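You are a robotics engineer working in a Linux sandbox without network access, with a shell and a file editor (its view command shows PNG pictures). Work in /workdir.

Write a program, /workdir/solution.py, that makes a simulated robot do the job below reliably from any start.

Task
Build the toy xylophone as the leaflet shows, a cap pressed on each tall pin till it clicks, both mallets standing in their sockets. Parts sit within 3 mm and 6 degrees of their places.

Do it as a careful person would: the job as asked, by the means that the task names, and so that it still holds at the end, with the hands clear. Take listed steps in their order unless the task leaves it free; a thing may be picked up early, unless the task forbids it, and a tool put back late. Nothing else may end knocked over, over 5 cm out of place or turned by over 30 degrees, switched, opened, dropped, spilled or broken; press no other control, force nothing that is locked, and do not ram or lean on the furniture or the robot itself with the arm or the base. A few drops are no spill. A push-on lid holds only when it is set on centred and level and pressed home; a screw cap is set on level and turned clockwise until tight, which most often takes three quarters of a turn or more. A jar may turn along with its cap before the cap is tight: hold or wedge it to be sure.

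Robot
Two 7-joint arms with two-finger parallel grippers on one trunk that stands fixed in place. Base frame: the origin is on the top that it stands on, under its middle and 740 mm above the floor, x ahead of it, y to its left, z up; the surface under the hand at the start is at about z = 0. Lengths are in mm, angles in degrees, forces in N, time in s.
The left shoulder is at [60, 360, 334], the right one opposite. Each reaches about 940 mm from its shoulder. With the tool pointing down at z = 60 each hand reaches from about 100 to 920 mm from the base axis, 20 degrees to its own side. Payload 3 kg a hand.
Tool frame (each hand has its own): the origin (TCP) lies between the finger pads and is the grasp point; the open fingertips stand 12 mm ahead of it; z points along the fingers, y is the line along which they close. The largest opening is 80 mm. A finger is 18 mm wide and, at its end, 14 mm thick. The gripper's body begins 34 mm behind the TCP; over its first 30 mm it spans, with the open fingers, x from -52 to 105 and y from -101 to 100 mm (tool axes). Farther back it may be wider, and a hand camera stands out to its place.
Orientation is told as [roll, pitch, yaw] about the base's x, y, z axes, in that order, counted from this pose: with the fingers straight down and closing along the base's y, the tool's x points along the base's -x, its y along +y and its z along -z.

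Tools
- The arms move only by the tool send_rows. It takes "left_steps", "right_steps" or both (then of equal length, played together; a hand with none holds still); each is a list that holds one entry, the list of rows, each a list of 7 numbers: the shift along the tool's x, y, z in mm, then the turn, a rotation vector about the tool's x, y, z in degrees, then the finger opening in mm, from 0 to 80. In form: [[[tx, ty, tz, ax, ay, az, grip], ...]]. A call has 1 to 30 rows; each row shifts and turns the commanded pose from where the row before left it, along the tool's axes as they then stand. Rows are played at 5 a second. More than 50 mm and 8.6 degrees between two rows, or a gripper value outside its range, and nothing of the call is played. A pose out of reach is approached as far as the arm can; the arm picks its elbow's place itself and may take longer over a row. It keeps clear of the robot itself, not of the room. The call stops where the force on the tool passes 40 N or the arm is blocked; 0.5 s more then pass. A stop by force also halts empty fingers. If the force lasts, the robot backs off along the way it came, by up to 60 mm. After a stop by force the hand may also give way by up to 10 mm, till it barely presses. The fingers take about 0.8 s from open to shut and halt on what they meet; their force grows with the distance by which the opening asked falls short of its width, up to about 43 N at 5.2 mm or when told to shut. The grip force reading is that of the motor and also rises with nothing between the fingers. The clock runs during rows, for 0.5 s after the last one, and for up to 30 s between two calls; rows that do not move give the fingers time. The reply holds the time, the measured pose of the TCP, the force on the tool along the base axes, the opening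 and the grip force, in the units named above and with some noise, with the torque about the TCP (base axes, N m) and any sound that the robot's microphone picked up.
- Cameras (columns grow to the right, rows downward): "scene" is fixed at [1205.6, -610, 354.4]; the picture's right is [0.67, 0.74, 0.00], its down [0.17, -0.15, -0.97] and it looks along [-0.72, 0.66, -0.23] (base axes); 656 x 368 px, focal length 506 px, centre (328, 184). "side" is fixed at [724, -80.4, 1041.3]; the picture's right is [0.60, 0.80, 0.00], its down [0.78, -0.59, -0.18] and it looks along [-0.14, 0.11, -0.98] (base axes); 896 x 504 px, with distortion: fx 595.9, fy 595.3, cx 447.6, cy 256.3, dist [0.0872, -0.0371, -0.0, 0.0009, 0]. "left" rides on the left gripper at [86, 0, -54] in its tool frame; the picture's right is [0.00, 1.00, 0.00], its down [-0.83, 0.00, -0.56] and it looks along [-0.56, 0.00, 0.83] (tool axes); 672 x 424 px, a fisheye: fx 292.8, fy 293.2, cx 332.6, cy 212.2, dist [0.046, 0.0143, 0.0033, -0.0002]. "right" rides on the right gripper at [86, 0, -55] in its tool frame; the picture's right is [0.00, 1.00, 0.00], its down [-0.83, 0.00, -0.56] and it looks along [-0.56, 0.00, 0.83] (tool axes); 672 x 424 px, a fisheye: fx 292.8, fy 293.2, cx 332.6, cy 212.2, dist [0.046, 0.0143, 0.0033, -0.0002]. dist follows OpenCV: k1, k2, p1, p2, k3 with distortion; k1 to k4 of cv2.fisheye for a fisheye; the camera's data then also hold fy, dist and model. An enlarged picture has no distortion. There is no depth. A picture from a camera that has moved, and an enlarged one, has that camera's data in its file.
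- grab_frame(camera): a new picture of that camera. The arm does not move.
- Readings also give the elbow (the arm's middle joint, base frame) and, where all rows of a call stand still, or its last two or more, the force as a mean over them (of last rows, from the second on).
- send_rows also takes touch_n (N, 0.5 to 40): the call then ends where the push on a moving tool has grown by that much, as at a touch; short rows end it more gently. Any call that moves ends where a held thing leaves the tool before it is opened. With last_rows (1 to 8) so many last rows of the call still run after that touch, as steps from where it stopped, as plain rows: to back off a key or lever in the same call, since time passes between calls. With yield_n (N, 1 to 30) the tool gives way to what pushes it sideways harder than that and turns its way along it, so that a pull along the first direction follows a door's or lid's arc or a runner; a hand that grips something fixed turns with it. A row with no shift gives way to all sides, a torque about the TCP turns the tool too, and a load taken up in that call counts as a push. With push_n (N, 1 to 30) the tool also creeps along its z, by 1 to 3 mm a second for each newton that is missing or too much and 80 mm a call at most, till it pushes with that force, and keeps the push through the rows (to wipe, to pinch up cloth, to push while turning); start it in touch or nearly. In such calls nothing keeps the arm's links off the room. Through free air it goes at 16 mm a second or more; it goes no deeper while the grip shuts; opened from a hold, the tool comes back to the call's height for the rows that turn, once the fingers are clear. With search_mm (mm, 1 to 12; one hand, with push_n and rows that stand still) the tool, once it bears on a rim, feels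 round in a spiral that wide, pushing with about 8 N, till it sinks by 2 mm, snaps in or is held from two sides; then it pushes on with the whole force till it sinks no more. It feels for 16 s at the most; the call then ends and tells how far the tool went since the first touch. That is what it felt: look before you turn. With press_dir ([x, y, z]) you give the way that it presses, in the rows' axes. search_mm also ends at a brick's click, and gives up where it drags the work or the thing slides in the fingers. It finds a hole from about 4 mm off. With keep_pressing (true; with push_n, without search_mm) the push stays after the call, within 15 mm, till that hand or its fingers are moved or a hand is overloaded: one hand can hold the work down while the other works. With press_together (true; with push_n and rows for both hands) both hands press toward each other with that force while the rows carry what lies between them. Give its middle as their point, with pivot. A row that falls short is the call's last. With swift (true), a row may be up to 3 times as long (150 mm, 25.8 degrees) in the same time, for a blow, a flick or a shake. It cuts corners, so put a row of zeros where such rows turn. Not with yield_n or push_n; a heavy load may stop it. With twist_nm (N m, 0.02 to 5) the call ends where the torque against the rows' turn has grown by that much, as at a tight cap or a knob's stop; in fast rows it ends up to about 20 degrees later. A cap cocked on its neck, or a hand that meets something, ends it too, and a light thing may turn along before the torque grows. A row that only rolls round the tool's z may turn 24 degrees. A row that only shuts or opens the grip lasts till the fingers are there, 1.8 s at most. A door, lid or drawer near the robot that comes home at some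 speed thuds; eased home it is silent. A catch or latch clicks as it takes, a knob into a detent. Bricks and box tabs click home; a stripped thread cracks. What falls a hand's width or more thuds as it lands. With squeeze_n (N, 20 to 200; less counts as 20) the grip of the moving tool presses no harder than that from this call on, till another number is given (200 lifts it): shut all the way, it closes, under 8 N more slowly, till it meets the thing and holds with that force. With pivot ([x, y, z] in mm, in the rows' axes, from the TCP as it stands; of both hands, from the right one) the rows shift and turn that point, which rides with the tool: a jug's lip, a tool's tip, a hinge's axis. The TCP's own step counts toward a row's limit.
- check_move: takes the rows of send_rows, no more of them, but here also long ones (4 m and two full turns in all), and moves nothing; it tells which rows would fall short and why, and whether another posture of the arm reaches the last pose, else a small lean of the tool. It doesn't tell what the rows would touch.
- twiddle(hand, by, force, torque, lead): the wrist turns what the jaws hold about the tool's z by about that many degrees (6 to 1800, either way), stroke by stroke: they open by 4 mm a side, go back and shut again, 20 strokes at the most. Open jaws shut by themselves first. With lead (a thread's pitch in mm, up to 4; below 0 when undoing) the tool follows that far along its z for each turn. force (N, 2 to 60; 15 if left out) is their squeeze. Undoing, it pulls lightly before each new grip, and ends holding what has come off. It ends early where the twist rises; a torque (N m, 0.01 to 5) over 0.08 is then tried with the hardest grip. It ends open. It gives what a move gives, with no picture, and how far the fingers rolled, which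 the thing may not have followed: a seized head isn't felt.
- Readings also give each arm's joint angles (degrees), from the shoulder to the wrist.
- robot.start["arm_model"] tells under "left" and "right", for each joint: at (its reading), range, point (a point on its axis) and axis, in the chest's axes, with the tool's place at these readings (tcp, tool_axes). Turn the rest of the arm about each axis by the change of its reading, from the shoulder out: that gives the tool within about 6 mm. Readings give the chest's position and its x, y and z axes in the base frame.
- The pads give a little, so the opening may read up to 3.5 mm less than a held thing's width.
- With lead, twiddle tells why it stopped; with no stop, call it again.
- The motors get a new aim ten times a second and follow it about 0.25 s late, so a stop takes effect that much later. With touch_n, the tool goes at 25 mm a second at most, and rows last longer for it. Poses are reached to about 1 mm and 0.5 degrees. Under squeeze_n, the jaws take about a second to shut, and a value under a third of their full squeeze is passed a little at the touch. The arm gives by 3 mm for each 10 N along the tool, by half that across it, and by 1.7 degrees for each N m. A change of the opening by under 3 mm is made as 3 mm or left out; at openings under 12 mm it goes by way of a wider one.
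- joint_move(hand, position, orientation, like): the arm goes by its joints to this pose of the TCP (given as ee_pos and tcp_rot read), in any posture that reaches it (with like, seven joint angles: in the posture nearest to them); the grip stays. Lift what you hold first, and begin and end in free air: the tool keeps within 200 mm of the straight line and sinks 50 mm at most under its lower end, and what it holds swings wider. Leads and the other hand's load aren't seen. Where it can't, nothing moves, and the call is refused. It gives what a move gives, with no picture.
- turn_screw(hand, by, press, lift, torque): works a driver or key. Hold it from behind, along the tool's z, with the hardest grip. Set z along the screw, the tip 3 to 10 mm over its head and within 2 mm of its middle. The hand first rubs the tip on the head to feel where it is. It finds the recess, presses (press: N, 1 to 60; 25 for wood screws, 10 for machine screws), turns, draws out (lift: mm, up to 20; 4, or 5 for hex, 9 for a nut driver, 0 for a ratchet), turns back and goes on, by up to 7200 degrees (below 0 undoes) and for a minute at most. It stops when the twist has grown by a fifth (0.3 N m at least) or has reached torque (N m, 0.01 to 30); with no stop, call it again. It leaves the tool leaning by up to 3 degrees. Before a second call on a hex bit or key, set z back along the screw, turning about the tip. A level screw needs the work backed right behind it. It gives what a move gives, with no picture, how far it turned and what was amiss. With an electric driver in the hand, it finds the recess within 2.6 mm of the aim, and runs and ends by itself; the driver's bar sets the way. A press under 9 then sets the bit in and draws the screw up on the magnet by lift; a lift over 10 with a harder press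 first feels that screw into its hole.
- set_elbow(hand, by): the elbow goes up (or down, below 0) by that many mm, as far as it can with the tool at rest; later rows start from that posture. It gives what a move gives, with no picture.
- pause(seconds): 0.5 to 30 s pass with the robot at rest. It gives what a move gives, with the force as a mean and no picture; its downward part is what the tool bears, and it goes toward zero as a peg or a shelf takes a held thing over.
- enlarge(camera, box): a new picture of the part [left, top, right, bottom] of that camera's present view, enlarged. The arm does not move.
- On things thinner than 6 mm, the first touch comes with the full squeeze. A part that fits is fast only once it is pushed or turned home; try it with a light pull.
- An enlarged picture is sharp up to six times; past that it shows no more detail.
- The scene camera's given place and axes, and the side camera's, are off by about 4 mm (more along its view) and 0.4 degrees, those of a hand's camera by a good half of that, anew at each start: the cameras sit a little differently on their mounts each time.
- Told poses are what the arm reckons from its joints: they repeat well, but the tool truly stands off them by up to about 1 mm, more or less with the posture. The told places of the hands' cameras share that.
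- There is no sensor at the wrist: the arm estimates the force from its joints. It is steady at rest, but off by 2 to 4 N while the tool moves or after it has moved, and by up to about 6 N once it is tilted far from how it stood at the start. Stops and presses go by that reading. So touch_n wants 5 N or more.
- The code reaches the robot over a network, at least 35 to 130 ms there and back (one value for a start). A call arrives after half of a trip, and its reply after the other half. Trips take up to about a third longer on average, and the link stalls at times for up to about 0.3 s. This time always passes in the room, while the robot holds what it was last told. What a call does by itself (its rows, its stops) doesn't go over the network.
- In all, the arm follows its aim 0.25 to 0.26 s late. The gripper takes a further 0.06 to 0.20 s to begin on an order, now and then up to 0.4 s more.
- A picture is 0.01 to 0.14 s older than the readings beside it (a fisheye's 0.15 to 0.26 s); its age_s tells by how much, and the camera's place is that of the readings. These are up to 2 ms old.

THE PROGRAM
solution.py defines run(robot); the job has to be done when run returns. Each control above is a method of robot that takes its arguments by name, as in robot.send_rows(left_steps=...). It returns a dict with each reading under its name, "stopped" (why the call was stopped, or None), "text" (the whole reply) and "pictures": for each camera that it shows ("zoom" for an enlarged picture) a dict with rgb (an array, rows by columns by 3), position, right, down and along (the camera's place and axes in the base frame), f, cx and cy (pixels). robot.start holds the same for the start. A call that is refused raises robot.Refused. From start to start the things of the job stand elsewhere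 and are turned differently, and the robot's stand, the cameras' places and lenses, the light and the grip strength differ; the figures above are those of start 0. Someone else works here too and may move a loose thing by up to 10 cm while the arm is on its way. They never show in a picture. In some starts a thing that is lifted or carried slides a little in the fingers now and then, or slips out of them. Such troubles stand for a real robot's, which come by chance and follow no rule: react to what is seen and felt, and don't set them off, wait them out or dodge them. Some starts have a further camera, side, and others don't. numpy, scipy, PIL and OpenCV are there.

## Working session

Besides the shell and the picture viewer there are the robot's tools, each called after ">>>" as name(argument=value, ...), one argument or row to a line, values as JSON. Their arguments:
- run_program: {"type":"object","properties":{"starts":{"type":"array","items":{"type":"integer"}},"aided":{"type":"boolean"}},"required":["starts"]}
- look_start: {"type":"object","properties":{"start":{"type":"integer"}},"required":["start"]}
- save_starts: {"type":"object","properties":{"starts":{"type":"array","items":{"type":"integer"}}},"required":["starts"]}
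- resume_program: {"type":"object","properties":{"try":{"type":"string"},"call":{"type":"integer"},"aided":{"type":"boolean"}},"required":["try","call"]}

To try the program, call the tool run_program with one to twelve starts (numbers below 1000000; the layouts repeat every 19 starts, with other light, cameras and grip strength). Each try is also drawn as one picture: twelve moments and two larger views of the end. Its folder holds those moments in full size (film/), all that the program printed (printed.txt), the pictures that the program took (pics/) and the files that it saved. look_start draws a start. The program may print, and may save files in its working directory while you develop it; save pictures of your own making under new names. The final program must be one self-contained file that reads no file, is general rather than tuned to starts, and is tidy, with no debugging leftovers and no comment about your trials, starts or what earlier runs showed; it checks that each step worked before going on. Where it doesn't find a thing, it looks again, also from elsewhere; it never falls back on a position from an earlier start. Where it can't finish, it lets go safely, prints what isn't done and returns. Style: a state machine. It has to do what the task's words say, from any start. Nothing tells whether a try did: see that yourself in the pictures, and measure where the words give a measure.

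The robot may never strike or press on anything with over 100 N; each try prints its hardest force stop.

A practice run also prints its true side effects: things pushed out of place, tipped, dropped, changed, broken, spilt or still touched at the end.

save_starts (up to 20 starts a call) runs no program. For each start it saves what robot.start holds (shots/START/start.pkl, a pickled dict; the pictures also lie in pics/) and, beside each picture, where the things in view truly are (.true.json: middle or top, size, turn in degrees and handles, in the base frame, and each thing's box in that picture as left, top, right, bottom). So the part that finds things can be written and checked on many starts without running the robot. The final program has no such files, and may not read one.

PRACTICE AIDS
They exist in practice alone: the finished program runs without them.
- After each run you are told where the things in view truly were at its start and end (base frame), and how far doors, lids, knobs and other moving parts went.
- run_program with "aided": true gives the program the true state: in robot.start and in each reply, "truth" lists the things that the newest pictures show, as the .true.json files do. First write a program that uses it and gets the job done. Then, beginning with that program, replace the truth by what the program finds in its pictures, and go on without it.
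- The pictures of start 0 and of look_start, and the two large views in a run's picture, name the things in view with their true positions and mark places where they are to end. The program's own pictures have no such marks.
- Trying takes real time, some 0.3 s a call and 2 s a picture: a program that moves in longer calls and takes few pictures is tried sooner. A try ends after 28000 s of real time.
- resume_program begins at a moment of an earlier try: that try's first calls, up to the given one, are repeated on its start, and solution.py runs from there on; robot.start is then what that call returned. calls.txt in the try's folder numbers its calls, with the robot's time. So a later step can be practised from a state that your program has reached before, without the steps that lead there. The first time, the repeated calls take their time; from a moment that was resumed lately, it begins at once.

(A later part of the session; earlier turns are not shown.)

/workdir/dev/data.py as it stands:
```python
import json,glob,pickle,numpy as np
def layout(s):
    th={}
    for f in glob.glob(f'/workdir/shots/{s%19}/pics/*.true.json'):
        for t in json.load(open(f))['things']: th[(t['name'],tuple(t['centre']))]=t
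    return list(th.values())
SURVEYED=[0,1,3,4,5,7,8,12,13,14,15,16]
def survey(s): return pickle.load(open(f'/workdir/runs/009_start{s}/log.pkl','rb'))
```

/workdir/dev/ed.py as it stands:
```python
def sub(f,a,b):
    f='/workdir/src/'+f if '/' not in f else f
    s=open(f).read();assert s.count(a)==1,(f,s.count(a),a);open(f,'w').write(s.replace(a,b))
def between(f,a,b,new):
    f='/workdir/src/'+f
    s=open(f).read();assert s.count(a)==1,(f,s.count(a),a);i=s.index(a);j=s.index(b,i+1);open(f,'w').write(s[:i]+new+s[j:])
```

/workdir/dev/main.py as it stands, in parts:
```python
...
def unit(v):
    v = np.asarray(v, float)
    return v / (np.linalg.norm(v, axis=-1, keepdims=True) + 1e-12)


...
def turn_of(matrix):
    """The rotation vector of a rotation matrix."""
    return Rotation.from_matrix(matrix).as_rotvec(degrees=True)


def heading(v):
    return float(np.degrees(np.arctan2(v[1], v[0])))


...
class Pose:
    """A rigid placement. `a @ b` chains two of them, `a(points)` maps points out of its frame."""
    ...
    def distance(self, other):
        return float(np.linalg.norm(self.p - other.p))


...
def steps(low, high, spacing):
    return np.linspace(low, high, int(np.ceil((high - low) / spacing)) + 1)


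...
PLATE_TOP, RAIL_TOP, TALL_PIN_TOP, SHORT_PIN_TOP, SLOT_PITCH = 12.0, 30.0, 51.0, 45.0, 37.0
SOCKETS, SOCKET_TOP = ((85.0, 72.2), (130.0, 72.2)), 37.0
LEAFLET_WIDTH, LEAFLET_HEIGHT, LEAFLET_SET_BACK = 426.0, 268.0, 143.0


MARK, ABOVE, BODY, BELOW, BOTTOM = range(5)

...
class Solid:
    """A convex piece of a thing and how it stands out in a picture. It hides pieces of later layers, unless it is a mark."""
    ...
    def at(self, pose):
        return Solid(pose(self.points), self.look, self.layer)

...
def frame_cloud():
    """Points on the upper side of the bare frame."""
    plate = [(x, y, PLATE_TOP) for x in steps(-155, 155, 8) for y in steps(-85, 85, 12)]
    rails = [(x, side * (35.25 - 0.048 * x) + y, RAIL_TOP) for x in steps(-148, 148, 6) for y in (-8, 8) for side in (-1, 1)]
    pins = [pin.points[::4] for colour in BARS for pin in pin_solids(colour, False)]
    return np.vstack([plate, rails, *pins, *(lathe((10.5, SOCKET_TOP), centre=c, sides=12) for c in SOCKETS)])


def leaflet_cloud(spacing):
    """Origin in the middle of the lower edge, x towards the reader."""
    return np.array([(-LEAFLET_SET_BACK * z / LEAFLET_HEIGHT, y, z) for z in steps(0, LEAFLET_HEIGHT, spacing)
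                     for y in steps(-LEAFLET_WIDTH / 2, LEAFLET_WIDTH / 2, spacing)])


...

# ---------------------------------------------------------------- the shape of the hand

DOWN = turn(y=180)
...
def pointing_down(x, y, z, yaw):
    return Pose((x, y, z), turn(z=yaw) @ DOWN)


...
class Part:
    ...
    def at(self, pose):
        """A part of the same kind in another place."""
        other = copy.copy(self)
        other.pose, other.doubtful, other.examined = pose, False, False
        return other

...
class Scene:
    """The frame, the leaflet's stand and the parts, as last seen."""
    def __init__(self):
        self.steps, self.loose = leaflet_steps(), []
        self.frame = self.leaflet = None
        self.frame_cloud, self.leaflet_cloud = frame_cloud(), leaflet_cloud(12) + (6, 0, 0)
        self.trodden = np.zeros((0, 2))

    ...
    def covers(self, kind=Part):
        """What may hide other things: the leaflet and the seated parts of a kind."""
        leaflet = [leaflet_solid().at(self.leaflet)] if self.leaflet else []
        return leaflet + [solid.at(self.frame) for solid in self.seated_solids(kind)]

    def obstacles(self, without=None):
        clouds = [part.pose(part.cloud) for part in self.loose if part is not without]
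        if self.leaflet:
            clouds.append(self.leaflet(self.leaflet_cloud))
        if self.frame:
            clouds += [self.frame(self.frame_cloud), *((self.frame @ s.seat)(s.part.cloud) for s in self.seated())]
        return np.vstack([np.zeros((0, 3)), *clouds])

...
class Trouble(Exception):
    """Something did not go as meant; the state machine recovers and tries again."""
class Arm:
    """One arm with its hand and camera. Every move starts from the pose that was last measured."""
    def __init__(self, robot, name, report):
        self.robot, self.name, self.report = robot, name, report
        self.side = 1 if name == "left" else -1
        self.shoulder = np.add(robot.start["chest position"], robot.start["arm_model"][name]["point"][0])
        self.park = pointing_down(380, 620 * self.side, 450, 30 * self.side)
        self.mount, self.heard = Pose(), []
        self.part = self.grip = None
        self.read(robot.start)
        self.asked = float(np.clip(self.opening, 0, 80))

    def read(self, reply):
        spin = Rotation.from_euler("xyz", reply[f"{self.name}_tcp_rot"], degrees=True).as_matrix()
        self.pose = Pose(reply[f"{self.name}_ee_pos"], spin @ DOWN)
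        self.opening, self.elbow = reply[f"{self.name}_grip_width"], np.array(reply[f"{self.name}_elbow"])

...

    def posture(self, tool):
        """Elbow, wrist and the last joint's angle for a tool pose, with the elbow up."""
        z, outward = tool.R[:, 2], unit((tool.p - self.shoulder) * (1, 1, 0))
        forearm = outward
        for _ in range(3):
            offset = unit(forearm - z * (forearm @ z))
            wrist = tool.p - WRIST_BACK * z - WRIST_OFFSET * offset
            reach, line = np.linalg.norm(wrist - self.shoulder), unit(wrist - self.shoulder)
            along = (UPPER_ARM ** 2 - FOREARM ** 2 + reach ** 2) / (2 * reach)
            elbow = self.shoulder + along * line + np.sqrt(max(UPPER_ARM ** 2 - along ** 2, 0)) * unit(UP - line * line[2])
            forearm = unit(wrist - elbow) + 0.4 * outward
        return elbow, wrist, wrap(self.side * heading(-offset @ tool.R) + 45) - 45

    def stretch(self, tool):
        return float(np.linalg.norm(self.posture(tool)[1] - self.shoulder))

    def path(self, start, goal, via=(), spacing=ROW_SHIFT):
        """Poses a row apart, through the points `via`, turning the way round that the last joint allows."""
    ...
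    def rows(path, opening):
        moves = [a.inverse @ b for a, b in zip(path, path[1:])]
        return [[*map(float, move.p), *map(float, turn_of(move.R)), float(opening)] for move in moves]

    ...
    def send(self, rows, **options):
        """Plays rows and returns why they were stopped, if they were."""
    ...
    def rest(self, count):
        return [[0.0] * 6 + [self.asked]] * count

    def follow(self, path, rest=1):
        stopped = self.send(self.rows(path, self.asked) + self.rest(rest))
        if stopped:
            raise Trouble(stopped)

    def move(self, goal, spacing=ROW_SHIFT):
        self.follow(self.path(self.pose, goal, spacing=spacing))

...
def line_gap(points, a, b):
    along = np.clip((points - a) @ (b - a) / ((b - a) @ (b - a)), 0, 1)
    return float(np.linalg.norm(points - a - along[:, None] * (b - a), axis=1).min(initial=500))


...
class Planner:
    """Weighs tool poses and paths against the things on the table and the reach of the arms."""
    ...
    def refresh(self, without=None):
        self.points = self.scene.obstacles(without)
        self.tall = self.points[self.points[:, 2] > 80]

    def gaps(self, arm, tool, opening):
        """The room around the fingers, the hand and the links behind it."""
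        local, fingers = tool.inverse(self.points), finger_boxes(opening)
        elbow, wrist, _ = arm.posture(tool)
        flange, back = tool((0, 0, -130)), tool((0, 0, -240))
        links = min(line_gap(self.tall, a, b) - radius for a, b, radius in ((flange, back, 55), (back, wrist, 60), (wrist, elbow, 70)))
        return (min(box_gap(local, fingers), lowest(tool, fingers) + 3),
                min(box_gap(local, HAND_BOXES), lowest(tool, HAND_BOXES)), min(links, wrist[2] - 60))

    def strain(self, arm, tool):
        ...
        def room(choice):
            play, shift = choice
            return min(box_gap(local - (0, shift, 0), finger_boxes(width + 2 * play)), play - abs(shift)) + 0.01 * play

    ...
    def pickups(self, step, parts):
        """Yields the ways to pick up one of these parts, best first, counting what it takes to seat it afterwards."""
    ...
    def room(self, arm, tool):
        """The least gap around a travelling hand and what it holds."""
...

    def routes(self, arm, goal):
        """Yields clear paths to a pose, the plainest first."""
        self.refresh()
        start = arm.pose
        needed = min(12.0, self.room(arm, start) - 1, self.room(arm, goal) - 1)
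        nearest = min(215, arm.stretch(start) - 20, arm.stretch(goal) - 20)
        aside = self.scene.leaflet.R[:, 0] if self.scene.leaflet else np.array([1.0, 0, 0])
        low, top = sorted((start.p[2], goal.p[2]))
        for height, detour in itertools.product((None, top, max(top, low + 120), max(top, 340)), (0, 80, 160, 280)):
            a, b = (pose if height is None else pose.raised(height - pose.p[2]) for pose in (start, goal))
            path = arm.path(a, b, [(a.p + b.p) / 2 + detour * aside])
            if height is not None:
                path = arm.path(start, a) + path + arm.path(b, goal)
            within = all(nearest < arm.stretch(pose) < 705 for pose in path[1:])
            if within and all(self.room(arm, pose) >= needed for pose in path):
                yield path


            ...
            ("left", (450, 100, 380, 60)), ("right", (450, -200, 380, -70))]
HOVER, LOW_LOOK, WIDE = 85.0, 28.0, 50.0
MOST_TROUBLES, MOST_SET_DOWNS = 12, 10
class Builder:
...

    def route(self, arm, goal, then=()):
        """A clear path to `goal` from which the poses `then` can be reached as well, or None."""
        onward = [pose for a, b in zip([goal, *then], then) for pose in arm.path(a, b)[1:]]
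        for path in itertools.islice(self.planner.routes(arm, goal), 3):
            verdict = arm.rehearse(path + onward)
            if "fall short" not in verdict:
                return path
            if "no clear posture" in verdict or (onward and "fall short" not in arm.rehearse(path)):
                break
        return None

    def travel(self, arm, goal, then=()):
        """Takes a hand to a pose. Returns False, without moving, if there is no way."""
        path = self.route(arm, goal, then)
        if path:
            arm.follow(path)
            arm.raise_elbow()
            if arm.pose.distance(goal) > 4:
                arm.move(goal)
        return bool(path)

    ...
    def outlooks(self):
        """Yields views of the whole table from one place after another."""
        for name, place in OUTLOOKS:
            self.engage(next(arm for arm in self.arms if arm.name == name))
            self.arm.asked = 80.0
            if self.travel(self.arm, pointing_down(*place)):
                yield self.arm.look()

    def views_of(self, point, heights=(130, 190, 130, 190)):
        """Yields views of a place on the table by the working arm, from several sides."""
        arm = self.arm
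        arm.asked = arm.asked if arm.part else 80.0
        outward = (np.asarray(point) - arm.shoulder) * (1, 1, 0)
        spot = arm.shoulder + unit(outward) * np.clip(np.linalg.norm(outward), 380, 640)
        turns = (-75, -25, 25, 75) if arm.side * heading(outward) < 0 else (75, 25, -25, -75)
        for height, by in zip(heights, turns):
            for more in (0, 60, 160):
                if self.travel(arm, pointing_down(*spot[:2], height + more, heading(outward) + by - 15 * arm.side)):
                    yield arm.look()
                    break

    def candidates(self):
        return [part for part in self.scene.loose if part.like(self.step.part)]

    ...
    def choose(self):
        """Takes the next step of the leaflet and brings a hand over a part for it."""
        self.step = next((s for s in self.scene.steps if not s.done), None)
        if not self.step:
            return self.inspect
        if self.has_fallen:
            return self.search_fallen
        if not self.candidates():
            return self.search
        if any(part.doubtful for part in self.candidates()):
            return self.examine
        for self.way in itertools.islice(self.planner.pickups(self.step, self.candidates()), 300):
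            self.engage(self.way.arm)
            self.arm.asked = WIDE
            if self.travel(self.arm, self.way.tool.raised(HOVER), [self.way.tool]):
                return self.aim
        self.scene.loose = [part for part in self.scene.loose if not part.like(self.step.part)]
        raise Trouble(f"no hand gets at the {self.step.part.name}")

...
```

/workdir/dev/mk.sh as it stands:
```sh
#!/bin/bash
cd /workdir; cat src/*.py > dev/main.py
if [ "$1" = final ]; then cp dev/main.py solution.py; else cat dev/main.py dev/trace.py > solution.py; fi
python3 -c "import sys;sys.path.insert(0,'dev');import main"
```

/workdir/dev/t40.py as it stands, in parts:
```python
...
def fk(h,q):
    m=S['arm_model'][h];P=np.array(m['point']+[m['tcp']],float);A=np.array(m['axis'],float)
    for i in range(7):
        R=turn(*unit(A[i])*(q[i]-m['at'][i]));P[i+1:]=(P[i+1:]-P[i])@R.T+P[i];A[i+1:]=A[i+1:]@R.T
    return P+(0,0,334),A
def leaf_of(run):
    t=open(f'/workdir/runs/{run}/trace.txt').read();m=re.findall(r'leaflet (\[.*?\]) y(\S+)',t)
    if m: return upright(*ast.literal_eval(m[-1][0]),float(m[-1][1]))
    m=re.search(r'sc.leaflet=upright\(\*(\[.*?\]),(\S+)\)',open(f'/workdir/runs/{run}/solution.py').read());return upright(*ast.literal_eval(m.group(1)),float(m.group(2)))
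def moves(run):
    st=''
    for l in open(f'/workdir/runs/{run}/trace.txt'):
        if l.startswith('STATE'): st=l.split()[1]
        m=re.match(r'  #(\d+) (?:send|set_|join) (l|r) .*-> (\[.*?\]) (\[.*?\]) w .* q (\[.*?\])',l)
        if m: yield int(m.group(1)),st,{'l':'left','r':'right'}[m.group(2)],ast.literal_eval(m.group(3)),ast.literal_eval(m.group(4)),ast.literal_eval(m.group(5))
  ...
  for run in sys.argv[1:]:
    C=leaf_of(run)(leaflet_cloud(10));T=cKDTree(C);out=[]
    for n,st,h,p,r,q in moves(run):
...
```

```bash
cd /workdir; sed -n '480,900p' runs/028_start55/trace.txt | grep -n "STATE\|LOOSE\|TROUBLE\|DROP\|way\|stopped" | cut -c1-250 | head -90
```

```text
2:DROP cap [538.1, -72.8, 60.6] y128.4 t0.3
4:TROUBLE the cap is no longer in the left hand
5:STATE recover a cap on the teal bar's tall pin left t=758 cpu=88
9:STATE check_seat a cap on the teal bar's tall pin left t=761 cpu=88
13:STATE click_cap a cap on the teal bar's tall pin left t=761 cpu=89
21:  #381 send l 6 {'touch_n': 7} -> [538.1, -73.9, 69.6] [-0.3, 0.3, -52.1] w 0.0 F [-0.8, 1.2, 2.8] q [32, 39, 11, 104, -11, 38, -3] stopped in row 6 (left hand): the force on the tool changed by as much as was asked; the commanded pose now li 
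22:  #382 send l 21 {'touch_n': 25} -> [538.3, -74.1, 68.4] [-0.3, 0.3, -52.1] w 0.0 F [-0.7, 1.0, 1.8] q [32, 39, 11, 104, -11, 38, -3] stopped in row 12 (left hand): the force on the tool changed by as much as was asked; the commanded pose now l ['
26:STATE check_seat a cap on the teal bar's tall pin left t=778 cpu=89
30:STATE choose a cap on the teal bar's tall pin left t=778 cpu=89
32:    way left cost 2.2 [676.6, 132.9, 15.5] y150.0 t0.0 open 28.0 grip [0.0, 0.0, 8.0] y150.0 t0.0
33:STATE aim a cap on the blue bar's tall pin left t=782 cpu=91
36:    way left cost 1.7 [676.2, 132.7, 15.5] y150.0 t0.0 open 28.0 grip [0.0, 0.0, 8.0] y150.0 t0.0
37:STATE grasp a cap on the blue bar's tall pin left t=785 cpu=92
51:STATE deliver a cap on the blue bar's tall pin left t=797 cpu=92
54:STATE seat_cap a cap on the blue bar's tall pin left t=797 cpu=92
56:DROP cap [575.3, -71.2, 71.0] y128.6 t0.3
58:TROUBLE the cap is no longer in the left hand
59:STATE recover a cap on the blue bar's tall pin left t=802 cpu=92
63:STATE check_seat a cap on the blue bar's tall pin left t=805 cpu=92
67:STATE click_cap a cap on the blue bar's tall pin left t=805 cpu=92
73:  #418 send l 5 {'touch_n': 7} -> [575.1, -69.7, 69.6] [0.0, -0.2, -29.9] w 0.0 F [-0.3, -0.3, 3.1] q [34, 42, 7, 98, -7, 40, 14] stopped in row 5 (left hand): the force on the tool changed by as much as was asked; the commanded pose now li 
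74:  #419 send l 21 {'touch_n': 25} -> [575.3, -69.9, 68.5] [0.0, -0.2, -29.9] w 0.0 F [0.0, 0.2, 2.3] q [34, 42, 7, 98, -7, 40, 14] stopped in row 12 (left hand): the force on the tool changed by as much as was asked; the commanded pose now l ['hear
78:STATE check_seat a cap on the blue bar's tall pin left t=820 cpu=92
82:STATE choose a cap on the blue bar's tall pin left t=820 cpu=92
84:    way left cost 53.1 [397.1, 10.5, 17.6] y122.2 t20.0 open 28.0 grip [-10.3, 0.0, 3.7] y180.0 t69.6
85:STATE aim a cap on the purple bar's tall pin left t=824 cpu=93
88:    way left cost 52.7 [397.1, 10.5, 17.6] y122.2 t20.0 open 28.0 grip [-10.3, 0.0, 3.7] y180.0 t69.6
89:STATE grasp a cap on the purple bar's tall pin left t=826 cpu=94
103:STATE deliver a cap on the purple bar's tall pin left t=838 cpu=94
104:STATE set_down a cap on the purple bar's tall pin left t=838 cpu=94
106:DROP cap [411.9, 14.6, 70.8] y-88.5 t87.6
108:DROP tilted
110:TROUBLE the cap is no longer in the left hand
111:STATE recover a cap on the purple bar's tall pin left t=852 cpu=100
115:STATE choose a cap on the purple bar's tall pin left t=855 cpu=100
116:    way left cost 52.7 [397.1, 10.5, 17.6] y122.2 t20.0 open 28.0 grip [-10.3, 0.0, 3.7] y180.0 t69.6
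117:STATE search_fallen a cap on the purple bar's tall pin left t=855 cpu=100
129:    LOOSE [('[447.7, -103.4, 46.4] y37.9 t82.7', [-0.69, -0.71, -0.13], 'E')] 2
130:STATE choose a cap on the purple bar's tall pin right t=874 cpu=102
133:    way right cost 3.1 [437.4, -7.7, 15.5] y-60.0 t0.0 open 28.0 grip [0.0, 0.0, 8.0] y-60.0 t0.0
134:STATE aim a cap on the purple bar's tall pin right t=881 cpu=104
137:    way right cost 2.8 [437.7, -6.3, 15.5] y-60.0 t0.0 open 28.0 grip [0.0, 0.0, 8.0] y-60.0 t0.0
138:STATE grasp a cap on the purple bar's tall pin right t=884 cpu=106
152:STATE deliver a cap on the purple bar's tall pin right t=896 cpu=106
155:STATE seat_cap a cap on the purple bar's tall pin right t=896 cpu=106
171:STATE check_seat a cap on the purple bar's tall pin right t=912 cpu=107
175:STATE click_cap a cap on the purple bar's tall pin right t=912 cpu=107
183:  #505 send r 6 {'touch_n': 7} -> [610.9, -65.7, 70.3] [0.0, 0.2, 98.4] w 0.0 F [-0.4, 0.0, 1.9] q [22, 35, 6, 110, -6, 35, -66] stopped in row 6 (right hand): the force on the tool changed by as much as was asked; the commanded pose now l 
184:  #506 send r 21 {'touch_n': 25} -> [611.3, -65.5, 69.1] [0.0, 0.2, 98.4] w 0.0 F [-0.5, 0.2, 4.4] q [22, 36, 6, 110, -6, 35, -66] stopped in row 12 (right hand): the force on the tool changed by as much as was asked; the commanded pose now  ['he
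188:STATE check_seat a cap on the purple bar's tall pin right t=928 cpu=107
192:STATE choose a cap on the purple bar's tall pin right t=928 cpu=107
197:    way left cost 63.2 [451.8, -102.1, 56.6] y45.9 t20.0 open 22.0 grip [-9.7, 0.2, -5.0] y179.0 t77.3
198:STATE aim a cap on the pink bar's tall pin left t=941 cpu=108
201:    way left cost 61.0 [451.8, -102.1, 56.6] y45.9 t20.0 open 22.0 grip [-9.7, 0.2, -5.0] y179.0 t77.3
202:STATE grasp a cap on the pink bar's tall pin left t=943 cpu=109
212:  #528 send l 5 {'touch_n': 7} -> [453.5, -102.2, 70.6] [-0.3, 20.0, -134.0] w 22.1 F [0.9, -0.3, 0.5] q [37, 36, 17, 109, -42, 48, -50] stopped in row 3 (left hand): the force on the tool changed by as much as was asked; the commanded pose now l
215:  #531 send l 5 {'touch_n': 7} -> [453.8, -103.5, 68.6] [-0.2, 20.0, -134.3] w 22.1 F [0.9, -0.6, 2.6] q [37, 37, 17, 108, -42, 48, -50] stopped in row 4 (left hand): the force on the tool changed by as much as was asked; the commanded pose now l
220:  #536 send l 5 {'touch_n': 7} -> [452.8, -101.9, 68.4] [-0.1, 20.0, -134.2] w 22.1 F [-1.0, -0.1, 0.3] q [37, 36, 17, 109, -42, 47, -50] stopped in row 4 (left hand): the force on the tool changed by as much as was asked; the commanded pose now 
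221:TROUBLE a finger touched something beside the cap
222:STATE recover a cap on the pink bar's tall pin left t=961 cpu=109
227:STATE choose a cap on the pink bar's tall pin left t=964 cpu=109
228:    way left cost 61.0 [451.8, -102.1, 56.6] y45.9 t20.0 open 22.0 grip [-9.7, 0.2, -5.0] y179.0 t77.3
229:STATE examine a cap on the pink bar's tall pin left t=964 cpu=109
244:    LOOSE [('[447.2, -102.6, 45.6] y37.6 t80.0', [-0.69, -0.7, -0.17], 'E')] 1
245:STATE choose a cap on the pink bar's tall pin right t=983 cpu=111
246:TROUBLE no hand gets at the cap
247:STATE recover a cap on the pink bar's tall pin right t=983 cpu=112
250:STATE choose a cap on the pink bar's tall pin right t=987 cpu=112
251:    way left cost 61.0 [451.8, -102.1, 56.6] y45.9 t20.0 open 22.0 grip [-9.7, 0.2, -5.0] y179.0 t77.3
252:STATE search a cap on the pink bar's tall pin right t=987 cpu=112
264:STATE choose a cap on the pink bar's tall pin left t=1008 cpu=113
265:  #580 send l 25  -> [130.6, -117.5, 229.2] [0.4, 0.3, -14.3] w 50.0 F [-2.4, 0.5, 1.1] q [11, -8, 71, 138, 10, 46, 60] stopped in row 22 (left hand): the force on the tool passed its limit at 183 N (the readings are from after th 
266:TROUBLE stopped in row 22 (left hand): the force on the tool passed its limit at 183 N (the readings are from after the stop); the commanded pose is now the measured one
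267:STATE recover a cap on the pink bar's tall pin left t=1016 cpu=115
270:STATE choose a cap on the pink bar's tall pin left t=1018 cpu=115
271:  #584 send l 5  -> [131.0, -117.5, 228.2] [1.0, -0.1, -14.2] w 50.0 F [-1.3, 2.3, 3.8] q [10, -7, 71, 138, 9, 46, 61] stopped in row 2 (left hand): the force on the tool passed its limit at 44 N (the readings are from after the  
272:TROUBLE stopped in row 2 (left hand): the force on the tool passed its limit at 44 N (the readings are from after the stop); the commanded pose is now the measured one
273:STATE recover a cap on the pink bar's tall pin left t=1020 cpu=116
276:STATE choose a cap on the pink bar's tall pin left t=1021 cpu=117
277:  #588 send l 5  -> [132.0, -116.9, 229.0] [1.0, -0.2, -14.0] w 50.0 F [-0.8, 0.1, -0.3] q [10, -7, 71, 138, 9, 46, 61] stopped in row 2 (left hand): the force on the tool passed its limit at 47 N (the readings are from after the  
278:TROUBLE stopped in row 2 (left hand): the force on the tool passed its limit at 47 N (the readings are from after the stop); the commanded pose is now the measured one
279:STATE recover a cap on the pink bar's tall pin left t=1023 cpu=118
282:STATE choose a cap on the pink bar's tall pin left t=1024 cpu=118
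283:  #592 send l 5  -> [131.5, -117.3, 228.4] [1.0, -0.1, -14.0] w 50.0 F [-1.8, 1.2, 0.6] q [10, -7, 71, 138, 9, 46, 61] stopped in row 2 (left hand): the force on the tool passed its limit at 40 N (the readings are from after the  
284:TROUBLE stopped in row 2 (left hand): the force on the tool passed its limit at 40 N (the readings are from after the stop); the commanded pose is now the measured one
285:STATE recover a cap on the pink bar's tall pin left t=1026 cpu=119
288:STATE choose a cap on the pink bar's tall pin left t=1027 cpu=119
289:  #596 send l 5  -> [131.5, -117.6, 227.7] [1.8, -0.3, -13.7] w 50.0 F [-1.2, 1.0, 0.7] q [9, -6, 72, 137, 6, 46, 63] stopped in row 2 (left hand): the force on the tool passed its limit at 44 N (the readings are from after the  
290:TROUBLE stopped in row 2 (left hand): the force on the tool passed its limit at 44 N (the readings are from after the stop); the commanded pose is now the measured one
291:STATE recover a cap on the pink bar's tall pin left t=1030 cpu=120
```

```bash
cd /workdir; for r in runs/01[5-9]* runs/02*; do python3 - "$r" <<'E'
import sys,re
L=open(sys.argv[1]+'/trace.txt').read().splitlines() if __import__('os').path.exists(sys.argv[1]+'/trace.txt') else []
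t0=0
for i,l in enumerate(L):
    if l.startswith('STATE'): st=l
    if l.startswith('STATE deliver'): j=i
    if 'no longer in the' in l and l.startswith('TROUBLE') and not any('DROP' in x for x in L[max(0,i-5):i]):
        k=[x for x in L[:i] if x.startswith('  #') and 'send' in x][-1]
        print(sys.argv[1][5:],st[6:60],'| sends since deliver',sum('send' in x for x in L[j:i]),'|',k[2:130])
E
done; ls -d runs/01[5-9]* runs/02* | wc -l; cat dev/t13.py
```

```text
020_start3 grasp the purple bar on its pins right t=315 cpu=32 | sends since deliver 21 | #383 send r 3  -> [255.9, 245.5, 85.2] [0.0, 0.0, 45.0] w 0.0 F [0.7, -0.9, 0.8] q [67, 35, 6, 107, -5, 38, 31] stopped in row 3
022_start44 grasp the pink bar on its pins right t=422 cpu=38 | sends since deliver 31 | #391 send r 3  -> [575.1, 200.1, 86.1] [0.0, -9.8, 0.1] w 0.0 F [-1.1, 0.6, 0.1] q [41, 53, 10, 76, -21, 46, 61] stopped in row 
022_start44 grasp a cap on the pink bar's tall pin left t=838 cpu= | sends since deliver 24 | #753 send l 3  -> [671.8, 196.1, 30.8] [0.2, 0.2, -30.0] w 0.0 F [-0.1, 0.6, -0.2] q [12, 41, 3, 106, -4, 33, -12] stopped in ro
022_start46 seat_bar the yellow bar on its pins left t=228 cpu=28 | sends since deliver 1 | #178 send l 12  -> [381.6, 10.3, 81.7] [0.8, 0.0, -133.6] w 0.0 F [-0.3, -0.3, -0.7] q [12, 20, 31, 141, -26, 23, -67] stopped i
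022_start48 grasp the pink bar on its pins left t=375 cpu=29 | sends since deliver 31 | #325 send l 3  -> [584.9, 200.8, 30.3] [-0.3, 0.3, 0.0] w 0.0 F [1.6, -0.3, -1.2] q [17, 32, 0, 126, 1, 23, 16] stopped in row 3
022_start50 seat_cap a cap on the purple bar's tall pin left t=575 | sends since deliver 1 | #541 send l 7  -> [593.6, 43.2, 82.3] [0.1, 0.0, -85.6] w 0.0 F [1.3, 1.5, 1.5] q [27, 33, 4, 111, -4, 36, -52] stopped in row 4
026_start3 grasp the teal bar on its pins right t=404 cpu=70 | sends since deliver 20 | #376 send r 3  -> [177.3, 86.4, 84.9] [0.0, -0.2, 30.0] w 0.0 F [0.0, 0.0, 0.1] q [-50, -24, 131, 142, 40, 28, 17] stopped in ro
026_start3 grasp the pink bar on its pins right t=652 cpu=113 | sends since deliver 28 | #584 send r 3  -> [271.9, 202.1, 85.6] [-0.1, 0.0, 45.3] w 0.0 F [-0.4, -1.0, 1.2] q [61, 31, 8, 116, -8, 34, 29] stopped in row
026_start44 grasp the green bar on its pins left t=191 cpu=21 | sends since deliver 33 | #179 send l 3  -> [459.8, 120.4, 84.7] [0.2, -0.3, -179.7] w 0.0 F [-0.8, 0.0, 0.8] q [6, 16, 22, 143, -15, 23, -138] stopped in
026_start44 grasp a mallet in socket 1 left t=1184 cpu=185 | sends since deliver 32 | #953 send l 3  -> [627.9, -27.2, 42.1] [0.2, -22.0, -110.4] w 0.0 F [0.1, -0.5, -0.6] q [21, 48, 12, 95, 22, 37, -99] stopped in
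026_start50 hand_over a mallet in socket 1 left t=940 cpu=160 | sends since deliver 1 | #792 send l 16  -> [461.9, 286.8, 102.6] [8.9, -10.2, -143.1] w 0.0 F [-1.0, 0.0, -0.9] q [52, 8, -41, 151, 41, 29, -169] stoppe
028_start55 seat_cap a cap on the red bar's tall pin left t=352 cp | sends since deliver 1 | #23 send l 4  -> [477.5, 53.6, 82.3] [0.2, 0.2, -106.7] w 0.0 F [-0.3, 1.4, 1.2] q [23, 21, 12, 133, -11, 26, -62] stopped in ro
49
from dbg import *
from data import *
import types
def world(s):
    sc=Scene()
    for t in layout(s):
        x,y,z=t['centre'];yaw=t.get('turn',t.get('yaw'))
        if 'frame' in t['name']: sc.frame=upright(x,y,0,yaw)
        elif 'bar' in t['name']: sc.loose.append(Bar(t['name'].split()[0],upright(x,y,5,yaw+90)))
        elif 'cap' in t['name']: sc.loose.append(Cap(upright(x,y,7.5,0)))
    start=pickle.load(open(f'/workdir/shots/{s}/start.pkl','rb'))
    rob=types.SimpleNamespace(start=start);arms=[Arm(rob,n,None) for n in('left','right')]
    for a in arms:a.pose=a.park
    return sc,arms,Planner(sc,arms)
if __name__=='__main__':
  for s in(3,7,16,18):
    sc,arms,pl=world(s)
    for st in sc.steps[:4]: st.done=True;sc.loose=[p for p in sc.loose if not p.like(st.part)]
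    st=sc.steps[4];t=time.time();ways=list(pl.pickups(st,[p for p in sc.loose if p.like(st.part)]))
    print(s,len(ways),'%.1fs'%(time.time()-t),[(i,round(w.cost),round(w.grip.p[0]),round(angle_between(w.grip.R[:,2],-UP)),round(w.arm.stretch(w.tool)),round(w.arm.stretch(w.tool.raised(85))),round(w.arm.posture(w.tool)[2])) for i,w in enumerate(ways) if w.arm.name=='left'],round(ways[0].cost),round(ways[-1].cost))
```

```bash
cd /workdir/dev; cat ed.py; cat > e.py <<'E'
from ed import *
sub('b_kit','LEAFLET_WIDTH, LEAFLET_HEIGHT, LEAFLET_SET_BACK = 426.0, 268.0, 143.0\n\n\nMARK','LEAFLET_WIDTH, LEAFLET_HEIGHT, LEAFLET_SET_BACK, STAND_DEPTH = 426.0, 268.0, 143.0, 200.0\n\nMARK')
between('b_kit','def leaflet_cloud(spacing):','# ---------------------------------------------------------------- the shape of the hand','''def slope_cloud(foot, spacing, rim=0.0):
    """Points on the slope from a line on the table at x = `foot` up to the leaflet's upper edge.

    The stand's origin is in the middle of the leaflet's lower edge; its x points towards the reader.
    """
    return np.array([(np.interp(z, (0, LEAFLET_HEIGHT), (foot, -LEAFLET_SET_BACK)), y, z) for z in steps(0, LEAFLET_HEIGHT, spacing)
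                     for y in steps(-LEAFLET_WIDTH / 2 - rim, LEAFLET_WIDTH / 2 + rim, spacing)])


def leaflet_solid():
    return Solid(slope_cloud(0, 1000), "grey")


def stand_solid():
    """The wedge that the leaflet and its stand fill, with a rim."""
    return Solid(np.vstack([slope_cloud(foot, 1000, 15) for foot in (0, -STAND_DEPTH - 20)]), "grey")


def stand_cloud():
    return np.vstack([slope_cloud(0, 12) + (6, 0, 0), slope_cloud(-STAND_DEPTH, 30)])


''')
sub('e_scene','self.frame_cloud, self.leaflet_cloud = frame_cloud(), leaflet_cloud(12) + (6, 0, 0)','self.frame_cloud, self.stand_cloud = frame_cloud(), stand_cloud()')
sub('e_scene','''        """What may hide other things: the leaflet and the seated parts of a kind."""
        leaflet = [leaflet_solid().at(self.leaflet)] if self.leaflet else []
        return leaflet +''','''        """What may hide other things: the leaflet's stand and the seated parts of a kind."""
        stand = [stand_solid().at(self.leaflet)] if self.leaflet else []
        return stand +''')
sub('e_scene','self.leaflet(self.leaflet_cloud)','self.leaflet(self.stand_cloud)')
sub('g_plan','''        flange, back = tool((0, 0, -130)), tool((0, 0, -240))
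        links = min(line_gap(self.tall, a, b) - radius for a, b, radius in ((flange, back, 55), (back, wrist, 60), (wrist, elbow, 70)))
''','''        flange, back = tool((0, 0, -130)), tool((0, 0, -240))
        across = 90 * unit(np.cross(back - wrist, tool.R[:, 2]))
        rods = (flange, back, 55), (back, wrist, 60), (wrist - across, wrist + across, 48), (wrist, elbow, 70)
        links = min(line_gap(self.tall, a, b) - radius for a, b, radius in rods)
''')
between('g_plan','    def routes(self, arm, goal):','        nearest = min(215','''    def routes(self, arm, goal, free):
        """Yields clear paths to a pose, the plainest first; none unless the pose has `free` mm of room."""
        self.refresh()
        start = arm.pose
        if self.room(arm, goal) < free:
            return
        needed = min(12.0, self.room(arm, start) - 1, self.room(arm, goal) - 1)
''')
sub('g_plan','within = all(nearest < arm.stretch(pose) < 705 for pose in path[1:])','within = all(nearest < arm.stretch(pose) < 705 and not arm.shuns(pose) for pose in path[1:])')
sub('f_arm','self.mount, self.heard = Pose(), []','self.mount, self.heard, self.bumps = Pose(), [], []')
sub('f_arm','''    def posture(self, tool):''','''    def shuns(self, tool):
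        return any(bump.distance(tool) < 20 and np.linalg.norm(turn_of(bump.R.T @ tool.R)) < 10 for bump in self.bumps)

    def posture(self, tool):''')
between('f_arm','    def follow(self, path, rest=1):','    def move(self','''    def follow(self, path):
        """Plays a path. Where something stops the hand, it goes a little way back and shuns that place from then on."""
        stopped = self.send(self.rows(path, self.asked) + self.rest(1))
        if stopped:
            self.bumps.append(self.pose)
            reached = int(np.argmin([pose.distance(self.pose) + np.linalg.norm(turn_of(pose.R.T @ self.pose.R)) for pose in path]))
            self.send(self.rows(self.path(self.pose, path[max(reached - 3, 0)], spacing=15), self.asked))
            raise Trouble(stopped)

''')
between('h_builder','    def route(self, arm, goal, then=()):','        for path in itertools.islice(self.planner.routes','''    def route(self, arm, goal, then, free):
        """A clear path to `goal` from which the poses `then` can be reached as well, or None."""
        onward = [pose for a, b in zip([goal, *then], then) for pose in arm.path(a, b)[1:]]
''')
sub('h_builder','self.planner.routes(arm, goal), 3','self.planner.routes(arm, goal, free), 3')
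sub('h_builder','''    def travel(self, arm, goal, then=()):
        """Takes a hand to a pose. Returns False, without moving, if there is no way."""
        path = self.route(arm, goal, then)''','''    def travel(self, arm, goal, then=(), free=0.0):
        """Takes a hand to a pose that has `free` mm of room. Returns False, without moving, if there is no way."""
        path = self.route(arm, goal, then, free)''')
sub('h_builder','if self.travel(self.arm, pointing_down(*place)):','if self.travel(self.arm, pointing_down(*place), free=VIEW_ROOM):')
sub('h_builder','if self.travel(arm, pointing_down(*spot[:2], height + more, heading(outward) + by - 15 * arm.side)):','if self.travel(arm, pointing_down(*spot[:2], height + more, heading(outward) + by - 15 * arm.side), free=VIEW_ROOM):')
sub('h_builder','HOVER, LOW_LOOK, WIDE = 85.0, 28.0, 50.0','HOVER, LOW_LOOK, WIDE, VIEW_ROOM = 85.0, 28.0, 50.0, 20.0')
sub('h_builder','''        """Takes the next step of the leaflet and brings a hand over a part for it."""''','''        """Takes the next step of the leaflet and brings a hand over a part for it, first one that lies on other things."""''')
sub('h_builder','''        for self.way in itertools.islice(self.planner.pickups(self.step, self.candidates()), 300):
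''','''        groups = [part for part in self.candidates() if part.pose.p[2] > RAIL_TOP], self.candidates()
        for self.way in (way for parts in groups for way in itertools.islice(self.planner.pickups(self.step, parts), 300)):
''')
E
python3 e.py && ./mk.sh && grep -n "follow(" ../src/*.py; sed -i 's/leaflet_cloud(10)/slope_cloud(0,10)/' t40.py; cat data.py
```

```text
def sub(f,a,b):
    f='/workdir/src/'+f if '/' not in f else f
    s=open(f).read();assert s.count(a)==1,(f,s.count(a),a);open(f,'w').write(s.replace(a,b))
def between(f,a,b,new):
    f='/workdir/src/'+f
    s=open(f).read();assert s.count(a)==1,(f,s.count(a),a);i=s.index(a);j=s.index(b,i+1);open(f,'w').write(s[:i]+new+s[j:])
import json,glob,pickle,numpy as np
def layout(s):
    th={}
    for f in glob.glob(f'/workdir/shots/{s%19}/pics/*.true.json'):
        for t in json.load(open(f))['things']: th[(t['name'],tuple(t['centre']))]=t
    return list(th.values())
SURVEYED=[0,1,3,4,5,7,8,12,13,14,15,16]
def survey(s): return pickle.load(open(f'/workdir/runs/009_start{s}/log.pkl','rb'))Traceback (most recent call last):
  File "/workdir/dev/e.py", line 2, in <module>
    sub('b_kit','LEAFLET_WIDTH, LEAFLET_HEIGHT, LEAFLET_SET_BACK = 426.0, 268.0, 143.0\n\n\nMARK','LEAFLET_WIDTH, LEAFLET_HEIGHT, LEAFLET_SET_BACK, STAND_DEPTH = 426.0, 268.0, 143.0, 200.0\n\nMARK')
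    ~~~^^^^^^^^^^^^^^^^^^^^^^^^^^^^^^^^^^^^^^^^^^^^^^^^^^^^^^^^^^^^^^^^^^^^^^^^^^^^^^^^^^^^^^^^^^^^^^^^^^^^^^^^^^^^^^^^^^^^^^^^^^^^^^^^^^^^^^^^^^^^^^^^^^^^^^^^^^^^^^^^^^^^^^^^^^^^^^^^^^^^^^^^^^^^^^^
  File "/workdir/dev/ed.py", line 3, in sub
    s=open(f).read();assert s.count(a)==1,(f,s.count(a),a);open(f,'w').write(s.replace(a,b))
      ~~~~^^^
FileNotFoundError: [Errno 2] No such file or directory: '/workdir/src/b_kit'
```

```bash
cd /workdir/dev; cat > ed.py <<'E'
def _p(f): return f if '/' in f else '/workdir/src/'+f+('' if f.endswith('.py') else '.py')
def sub(f,a,b):
    f=_p(f);s=open(f).read();assert s.count(a)==1,(f,s.count(a),a);open(f,'w').write(s.replace(a,b))
def between(f,a,b,new):
    f=_p(f);s=open(f).read();assert s.count(a)==1,(f,s.count(a),a);i=s.index(a);j=s.index(b,i+1);open(f,'w').write(s[:i]+new+s[j:])
E
python3 e.py && ./mk.sh && grep -n "follow(" ../src/*.py; grep -n "leaflet_cloud" *.py ../src/*.py | cut -c1-120; python3 - <<'E'
import sys;sys.path.insert(0,'/workdir/dev')
from data import *
print(layout(3)[:3]); print([t for t in layout(3) if 'mallet' in t['name']])
E
ls ../runs | tr '\n' ' ' | cut -c1-3000
```

```text
../src/f_arm.py:104:    def follow(self, path):
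../src/f_arm.py:114:        self.follow(self.path(self.pose, goal, spacing=spacing))
../src/h_builder.py:54:            arm.follow(path)
../src/h_builder.py:142:                arm.follow([arm.pose, *descent[1:]])
e.py:3:between('b_kit','def leaflet_cloud(spacing):','# ----------------------------------------------------------------
e.py:26:sub('e_scene','self.frame_cloud, self.leaflet_cloud = frame_cloud(), leaflet_cloud(12) + (6, 0, 0)','self.frame_
e.py:32:sub('e_scene','self.leaflet(self.leaflet_cloud)','self.leaflet(self.stand_cloud)')
t35.py:9:    for u in v.pixels(leaf(leaflet_cloud(1000))): cv2.circle(im,tuple(u.astype(int).tolist()),4,(255,0,0),-1)
[{'name': 'xylophone frame', 'centre': [466.0, -35.0, 26.0], 'size': [310.0, 170.0, 51.0], 'yaw': -4.0, 'tilt': 0, 'foot_top_z': [0.0, 51.0], 'box': [27, 11, 183, 219]}, {'name': 'red xylophone bar', 'centre': [149.0, 134.0, 5.0], 'size': [23.0, 150.0, 10.0], 'yaw': -45.0, 'tilt': 0, 'foot_top_z': [0.0, 10.0], 'box': [95, -142, 230, -37]}, {'name': 'orange xylophone bar', 'centre': [177.0, 106.0, 5.0], 'size': [23.0, 142.0, 10.0], 'yaw': -45.0, 'tilt': 0, 'foot_top_z': [0.0, 10.0], 'box': [66, -139, 217, -8]}]
[{'name': 'xylophone mallet', 'centre': [121.0, 163.0, 10.0], 'size': [28.0, 27.0, 148.0], 'yaw': -45.0, 'tilt': 87, 'foot_top_z': [-8.0, 27.0], 'box': [156, -143, 240, -82]}, {'name': 'xylophone mallet', 'centre': [56.0, 180.0, 10.0], 'size': [28.0, 27.0, 148.0], 'yaw': -57.0, 'tilt': 87, 'foot_top_z': [-8.0, 27.0]}]
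002_start0 003_start0 004_start0 005_start0 006_start0 007_start3 009_start0 009_start1 009_start12 009_start13 009_start14 009_start15 009_start16 009_start3 009_start4 009_start5 009_start7 009_start8 010_start0 011_start0 012_start0 013_start19 013_start20 013_start21 013_start23 013_start24 013_start25 013_start38 013_start39 014_start0 015_start0 015_start1 016_start2 016_start3 016_start4 016_start5 016_start6 016_start7 017_start7 018_start0 018_start1 018_start10 018_start11 018_start13 018_start14 018_start15 018_start16 018_start18 018_start7 018_start8 018_start9 019_start18 020_start11 020_start16 020_start18 020_start2 020_start3 020_start8 021_start8 022_start42 022_start43 022_start44 022_start45 022_start46 022_start47 022_start48 022_start49 022_start50 022_start54 022_start55 022_start56 023_start56 024_start56 025_start55 026_start3 026_start44 026_start50 027_start55 028_start55 
```

```bash
cd /workdir/dev; cat > t42.py <<'E'
from t40 import *
import types
rob=types.SimpleNamespace(start=S);arms=[Arm(rob,n,None) for n in('left','right')]
for run in sys.argv[1:]:
    sc=Scene();sc.leaflet=leaf_of(run);pl=Planner(sc,arms);out={};k=0;last=''
    for n,st,h,p,r,q in moves(run):
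        a=arms[h=='right'];tool=Pose(p,Rotation.from_euler('xyz',r,degrees=True).as_matrix()@DOWN)
        if st!=last:k=n;last=st
        g=pl.gaps(a,tool,50);P,A=fk(h,q);C=sc.leaflet(slope_cloud(0,12))
        true=line_gap(C,P[4]-90*A[5],P[4]+90*A[5])-48
        v=(round(g[2]),round(true),round(g[1]))
        if min(v)<12: out[(k,st,h[0])]=min(out.get((k,st,h[0]),(99,)),v)
    print(run,out)
E
python3 t42.py $(cd ../runs; ls -d 020* 022* 026*)
```

```text
020_start11 {(339, 'grasp', 'r'): (21, 26, 11)}
020_start16 {(380, 'grasp', 'r'): (27, 16, 4)}
020_start18 {}
020_start2 {(490, 'grasp', 'r'): (-12, -6, 18), (513, 'grasp', 'r'): (9, 17, 8)}
020_start3 {(296, 'set_down', 'r'): (99,), (754, 'grasp', 'l'): (70, 119, 6), (892, 'set_down', 'r'): (10, 21, 7)}
020_start8 {}
022_start42 {(567, 'grasp', 'r'): (-16, -10, 13), (576, 'recover', 'r'): (-10, -2, 20), (584, 'grasp', 'r'): (-20, -16, 10)}
022_start43 {(412, 'grasp', 'l'): (11, 15, 6)}
022_start44 {(505, 'grasp', 'r'): (-3, 5, 19)}
022_start45 {}
022_start46 {(816, 'set_down', 'r'): (2, 15, 30), (838, 'hand_over', 'r'): (1, 39, 30)}
022_start47 {}
022_start48 {}
022_start49 {(362, 'grasp', 'r'): (20, 22, 9)}
022_start50 {(347, 'grasp', 'l'): (13, 18, 5)}
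022_start54 {(433, 'grasp', 'r'): (27, 22, 4)}
022_start55 {(313, 'seat_cap', 'l'): (18, 27, 6)}
022_start56 {}
026_start3 {}
026_start44 {(579, 'grasp', 'r'): (-1, 13, 21)}
026_start50 {(717, 'choose', 'r'): (11, 18, 30), (723, 'aim', 'r'): (10, 18, 30), (724, 'grasp', 'r'): (-30, -23, 0)}
```

```bash
cd /workdir/dev; ./mk.sh; (cat drop.py; echo "SEED=3;CHANCE=dict(Bar=.35,Cap=.3,Mallet=.5)") >> ../solution.py; cat sum.py show.py
```

```text
import sys,re,glob
# compact per-step summary of a run's trace
for d in sys.argv[1:]:
  for f in sorted(glob.glob(f'/workdir/runs/{d}*/trace.txt')):
    L=open(f).read().splitlines();out=[];cur=None;seq=[]
    for l in L:
        if l.startswith('STATE'):
            m=re.match(r'STATE (\S+) (.*) (left|right) t=(\d+)',l);st,w,a,t=m.groups()
            if st in('set_down','search','hand_over','inspect'): seq.append(st+'@'+t)
            cur=(st,w,a,t)
        elif l.startswith('TROUBLE'): seq.append('!'+l[8:70]+'@'+cur[3])
    print(f.split('/')[-2],L[-1],'simt',cur[3],'snaps',sum('snap' in l for l in L),'thuds',sum('thud' in l for l in L));print('   ',' | '.join(seq)[:900])
import sys,re
# show.py run 'text' occurrence before after : compact lines around a trace line
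f=f'/workdir/runs/{sys.argv[1]}/trace.txt';L=open(f).read().splitlines()
idx=[i for i,l in enumerate(L) if sys.argv[2] in l][int(sys.argv[3])]
q=len(sys.argv)>6
for l in L[max(idx-int(sys.argv[4]),0):idx+int(sys.argv[5])+1]:
    if 'grab_frame' in l or 'enlarge' in l: print(l.split()[0],end=' ');continue
    if not q: l=re.sub(r' q \[.*?\]','',l)
    l=re.sub(r'stopped in row (\d+) \(\w+ hand\): ',r'STOP\1 ',l).replace('the force on the tool changed by as much as was asked; the','touch').replace(', ',',').replace('send ','').replace('  ->','')
    print(l.strip()[:190])
```

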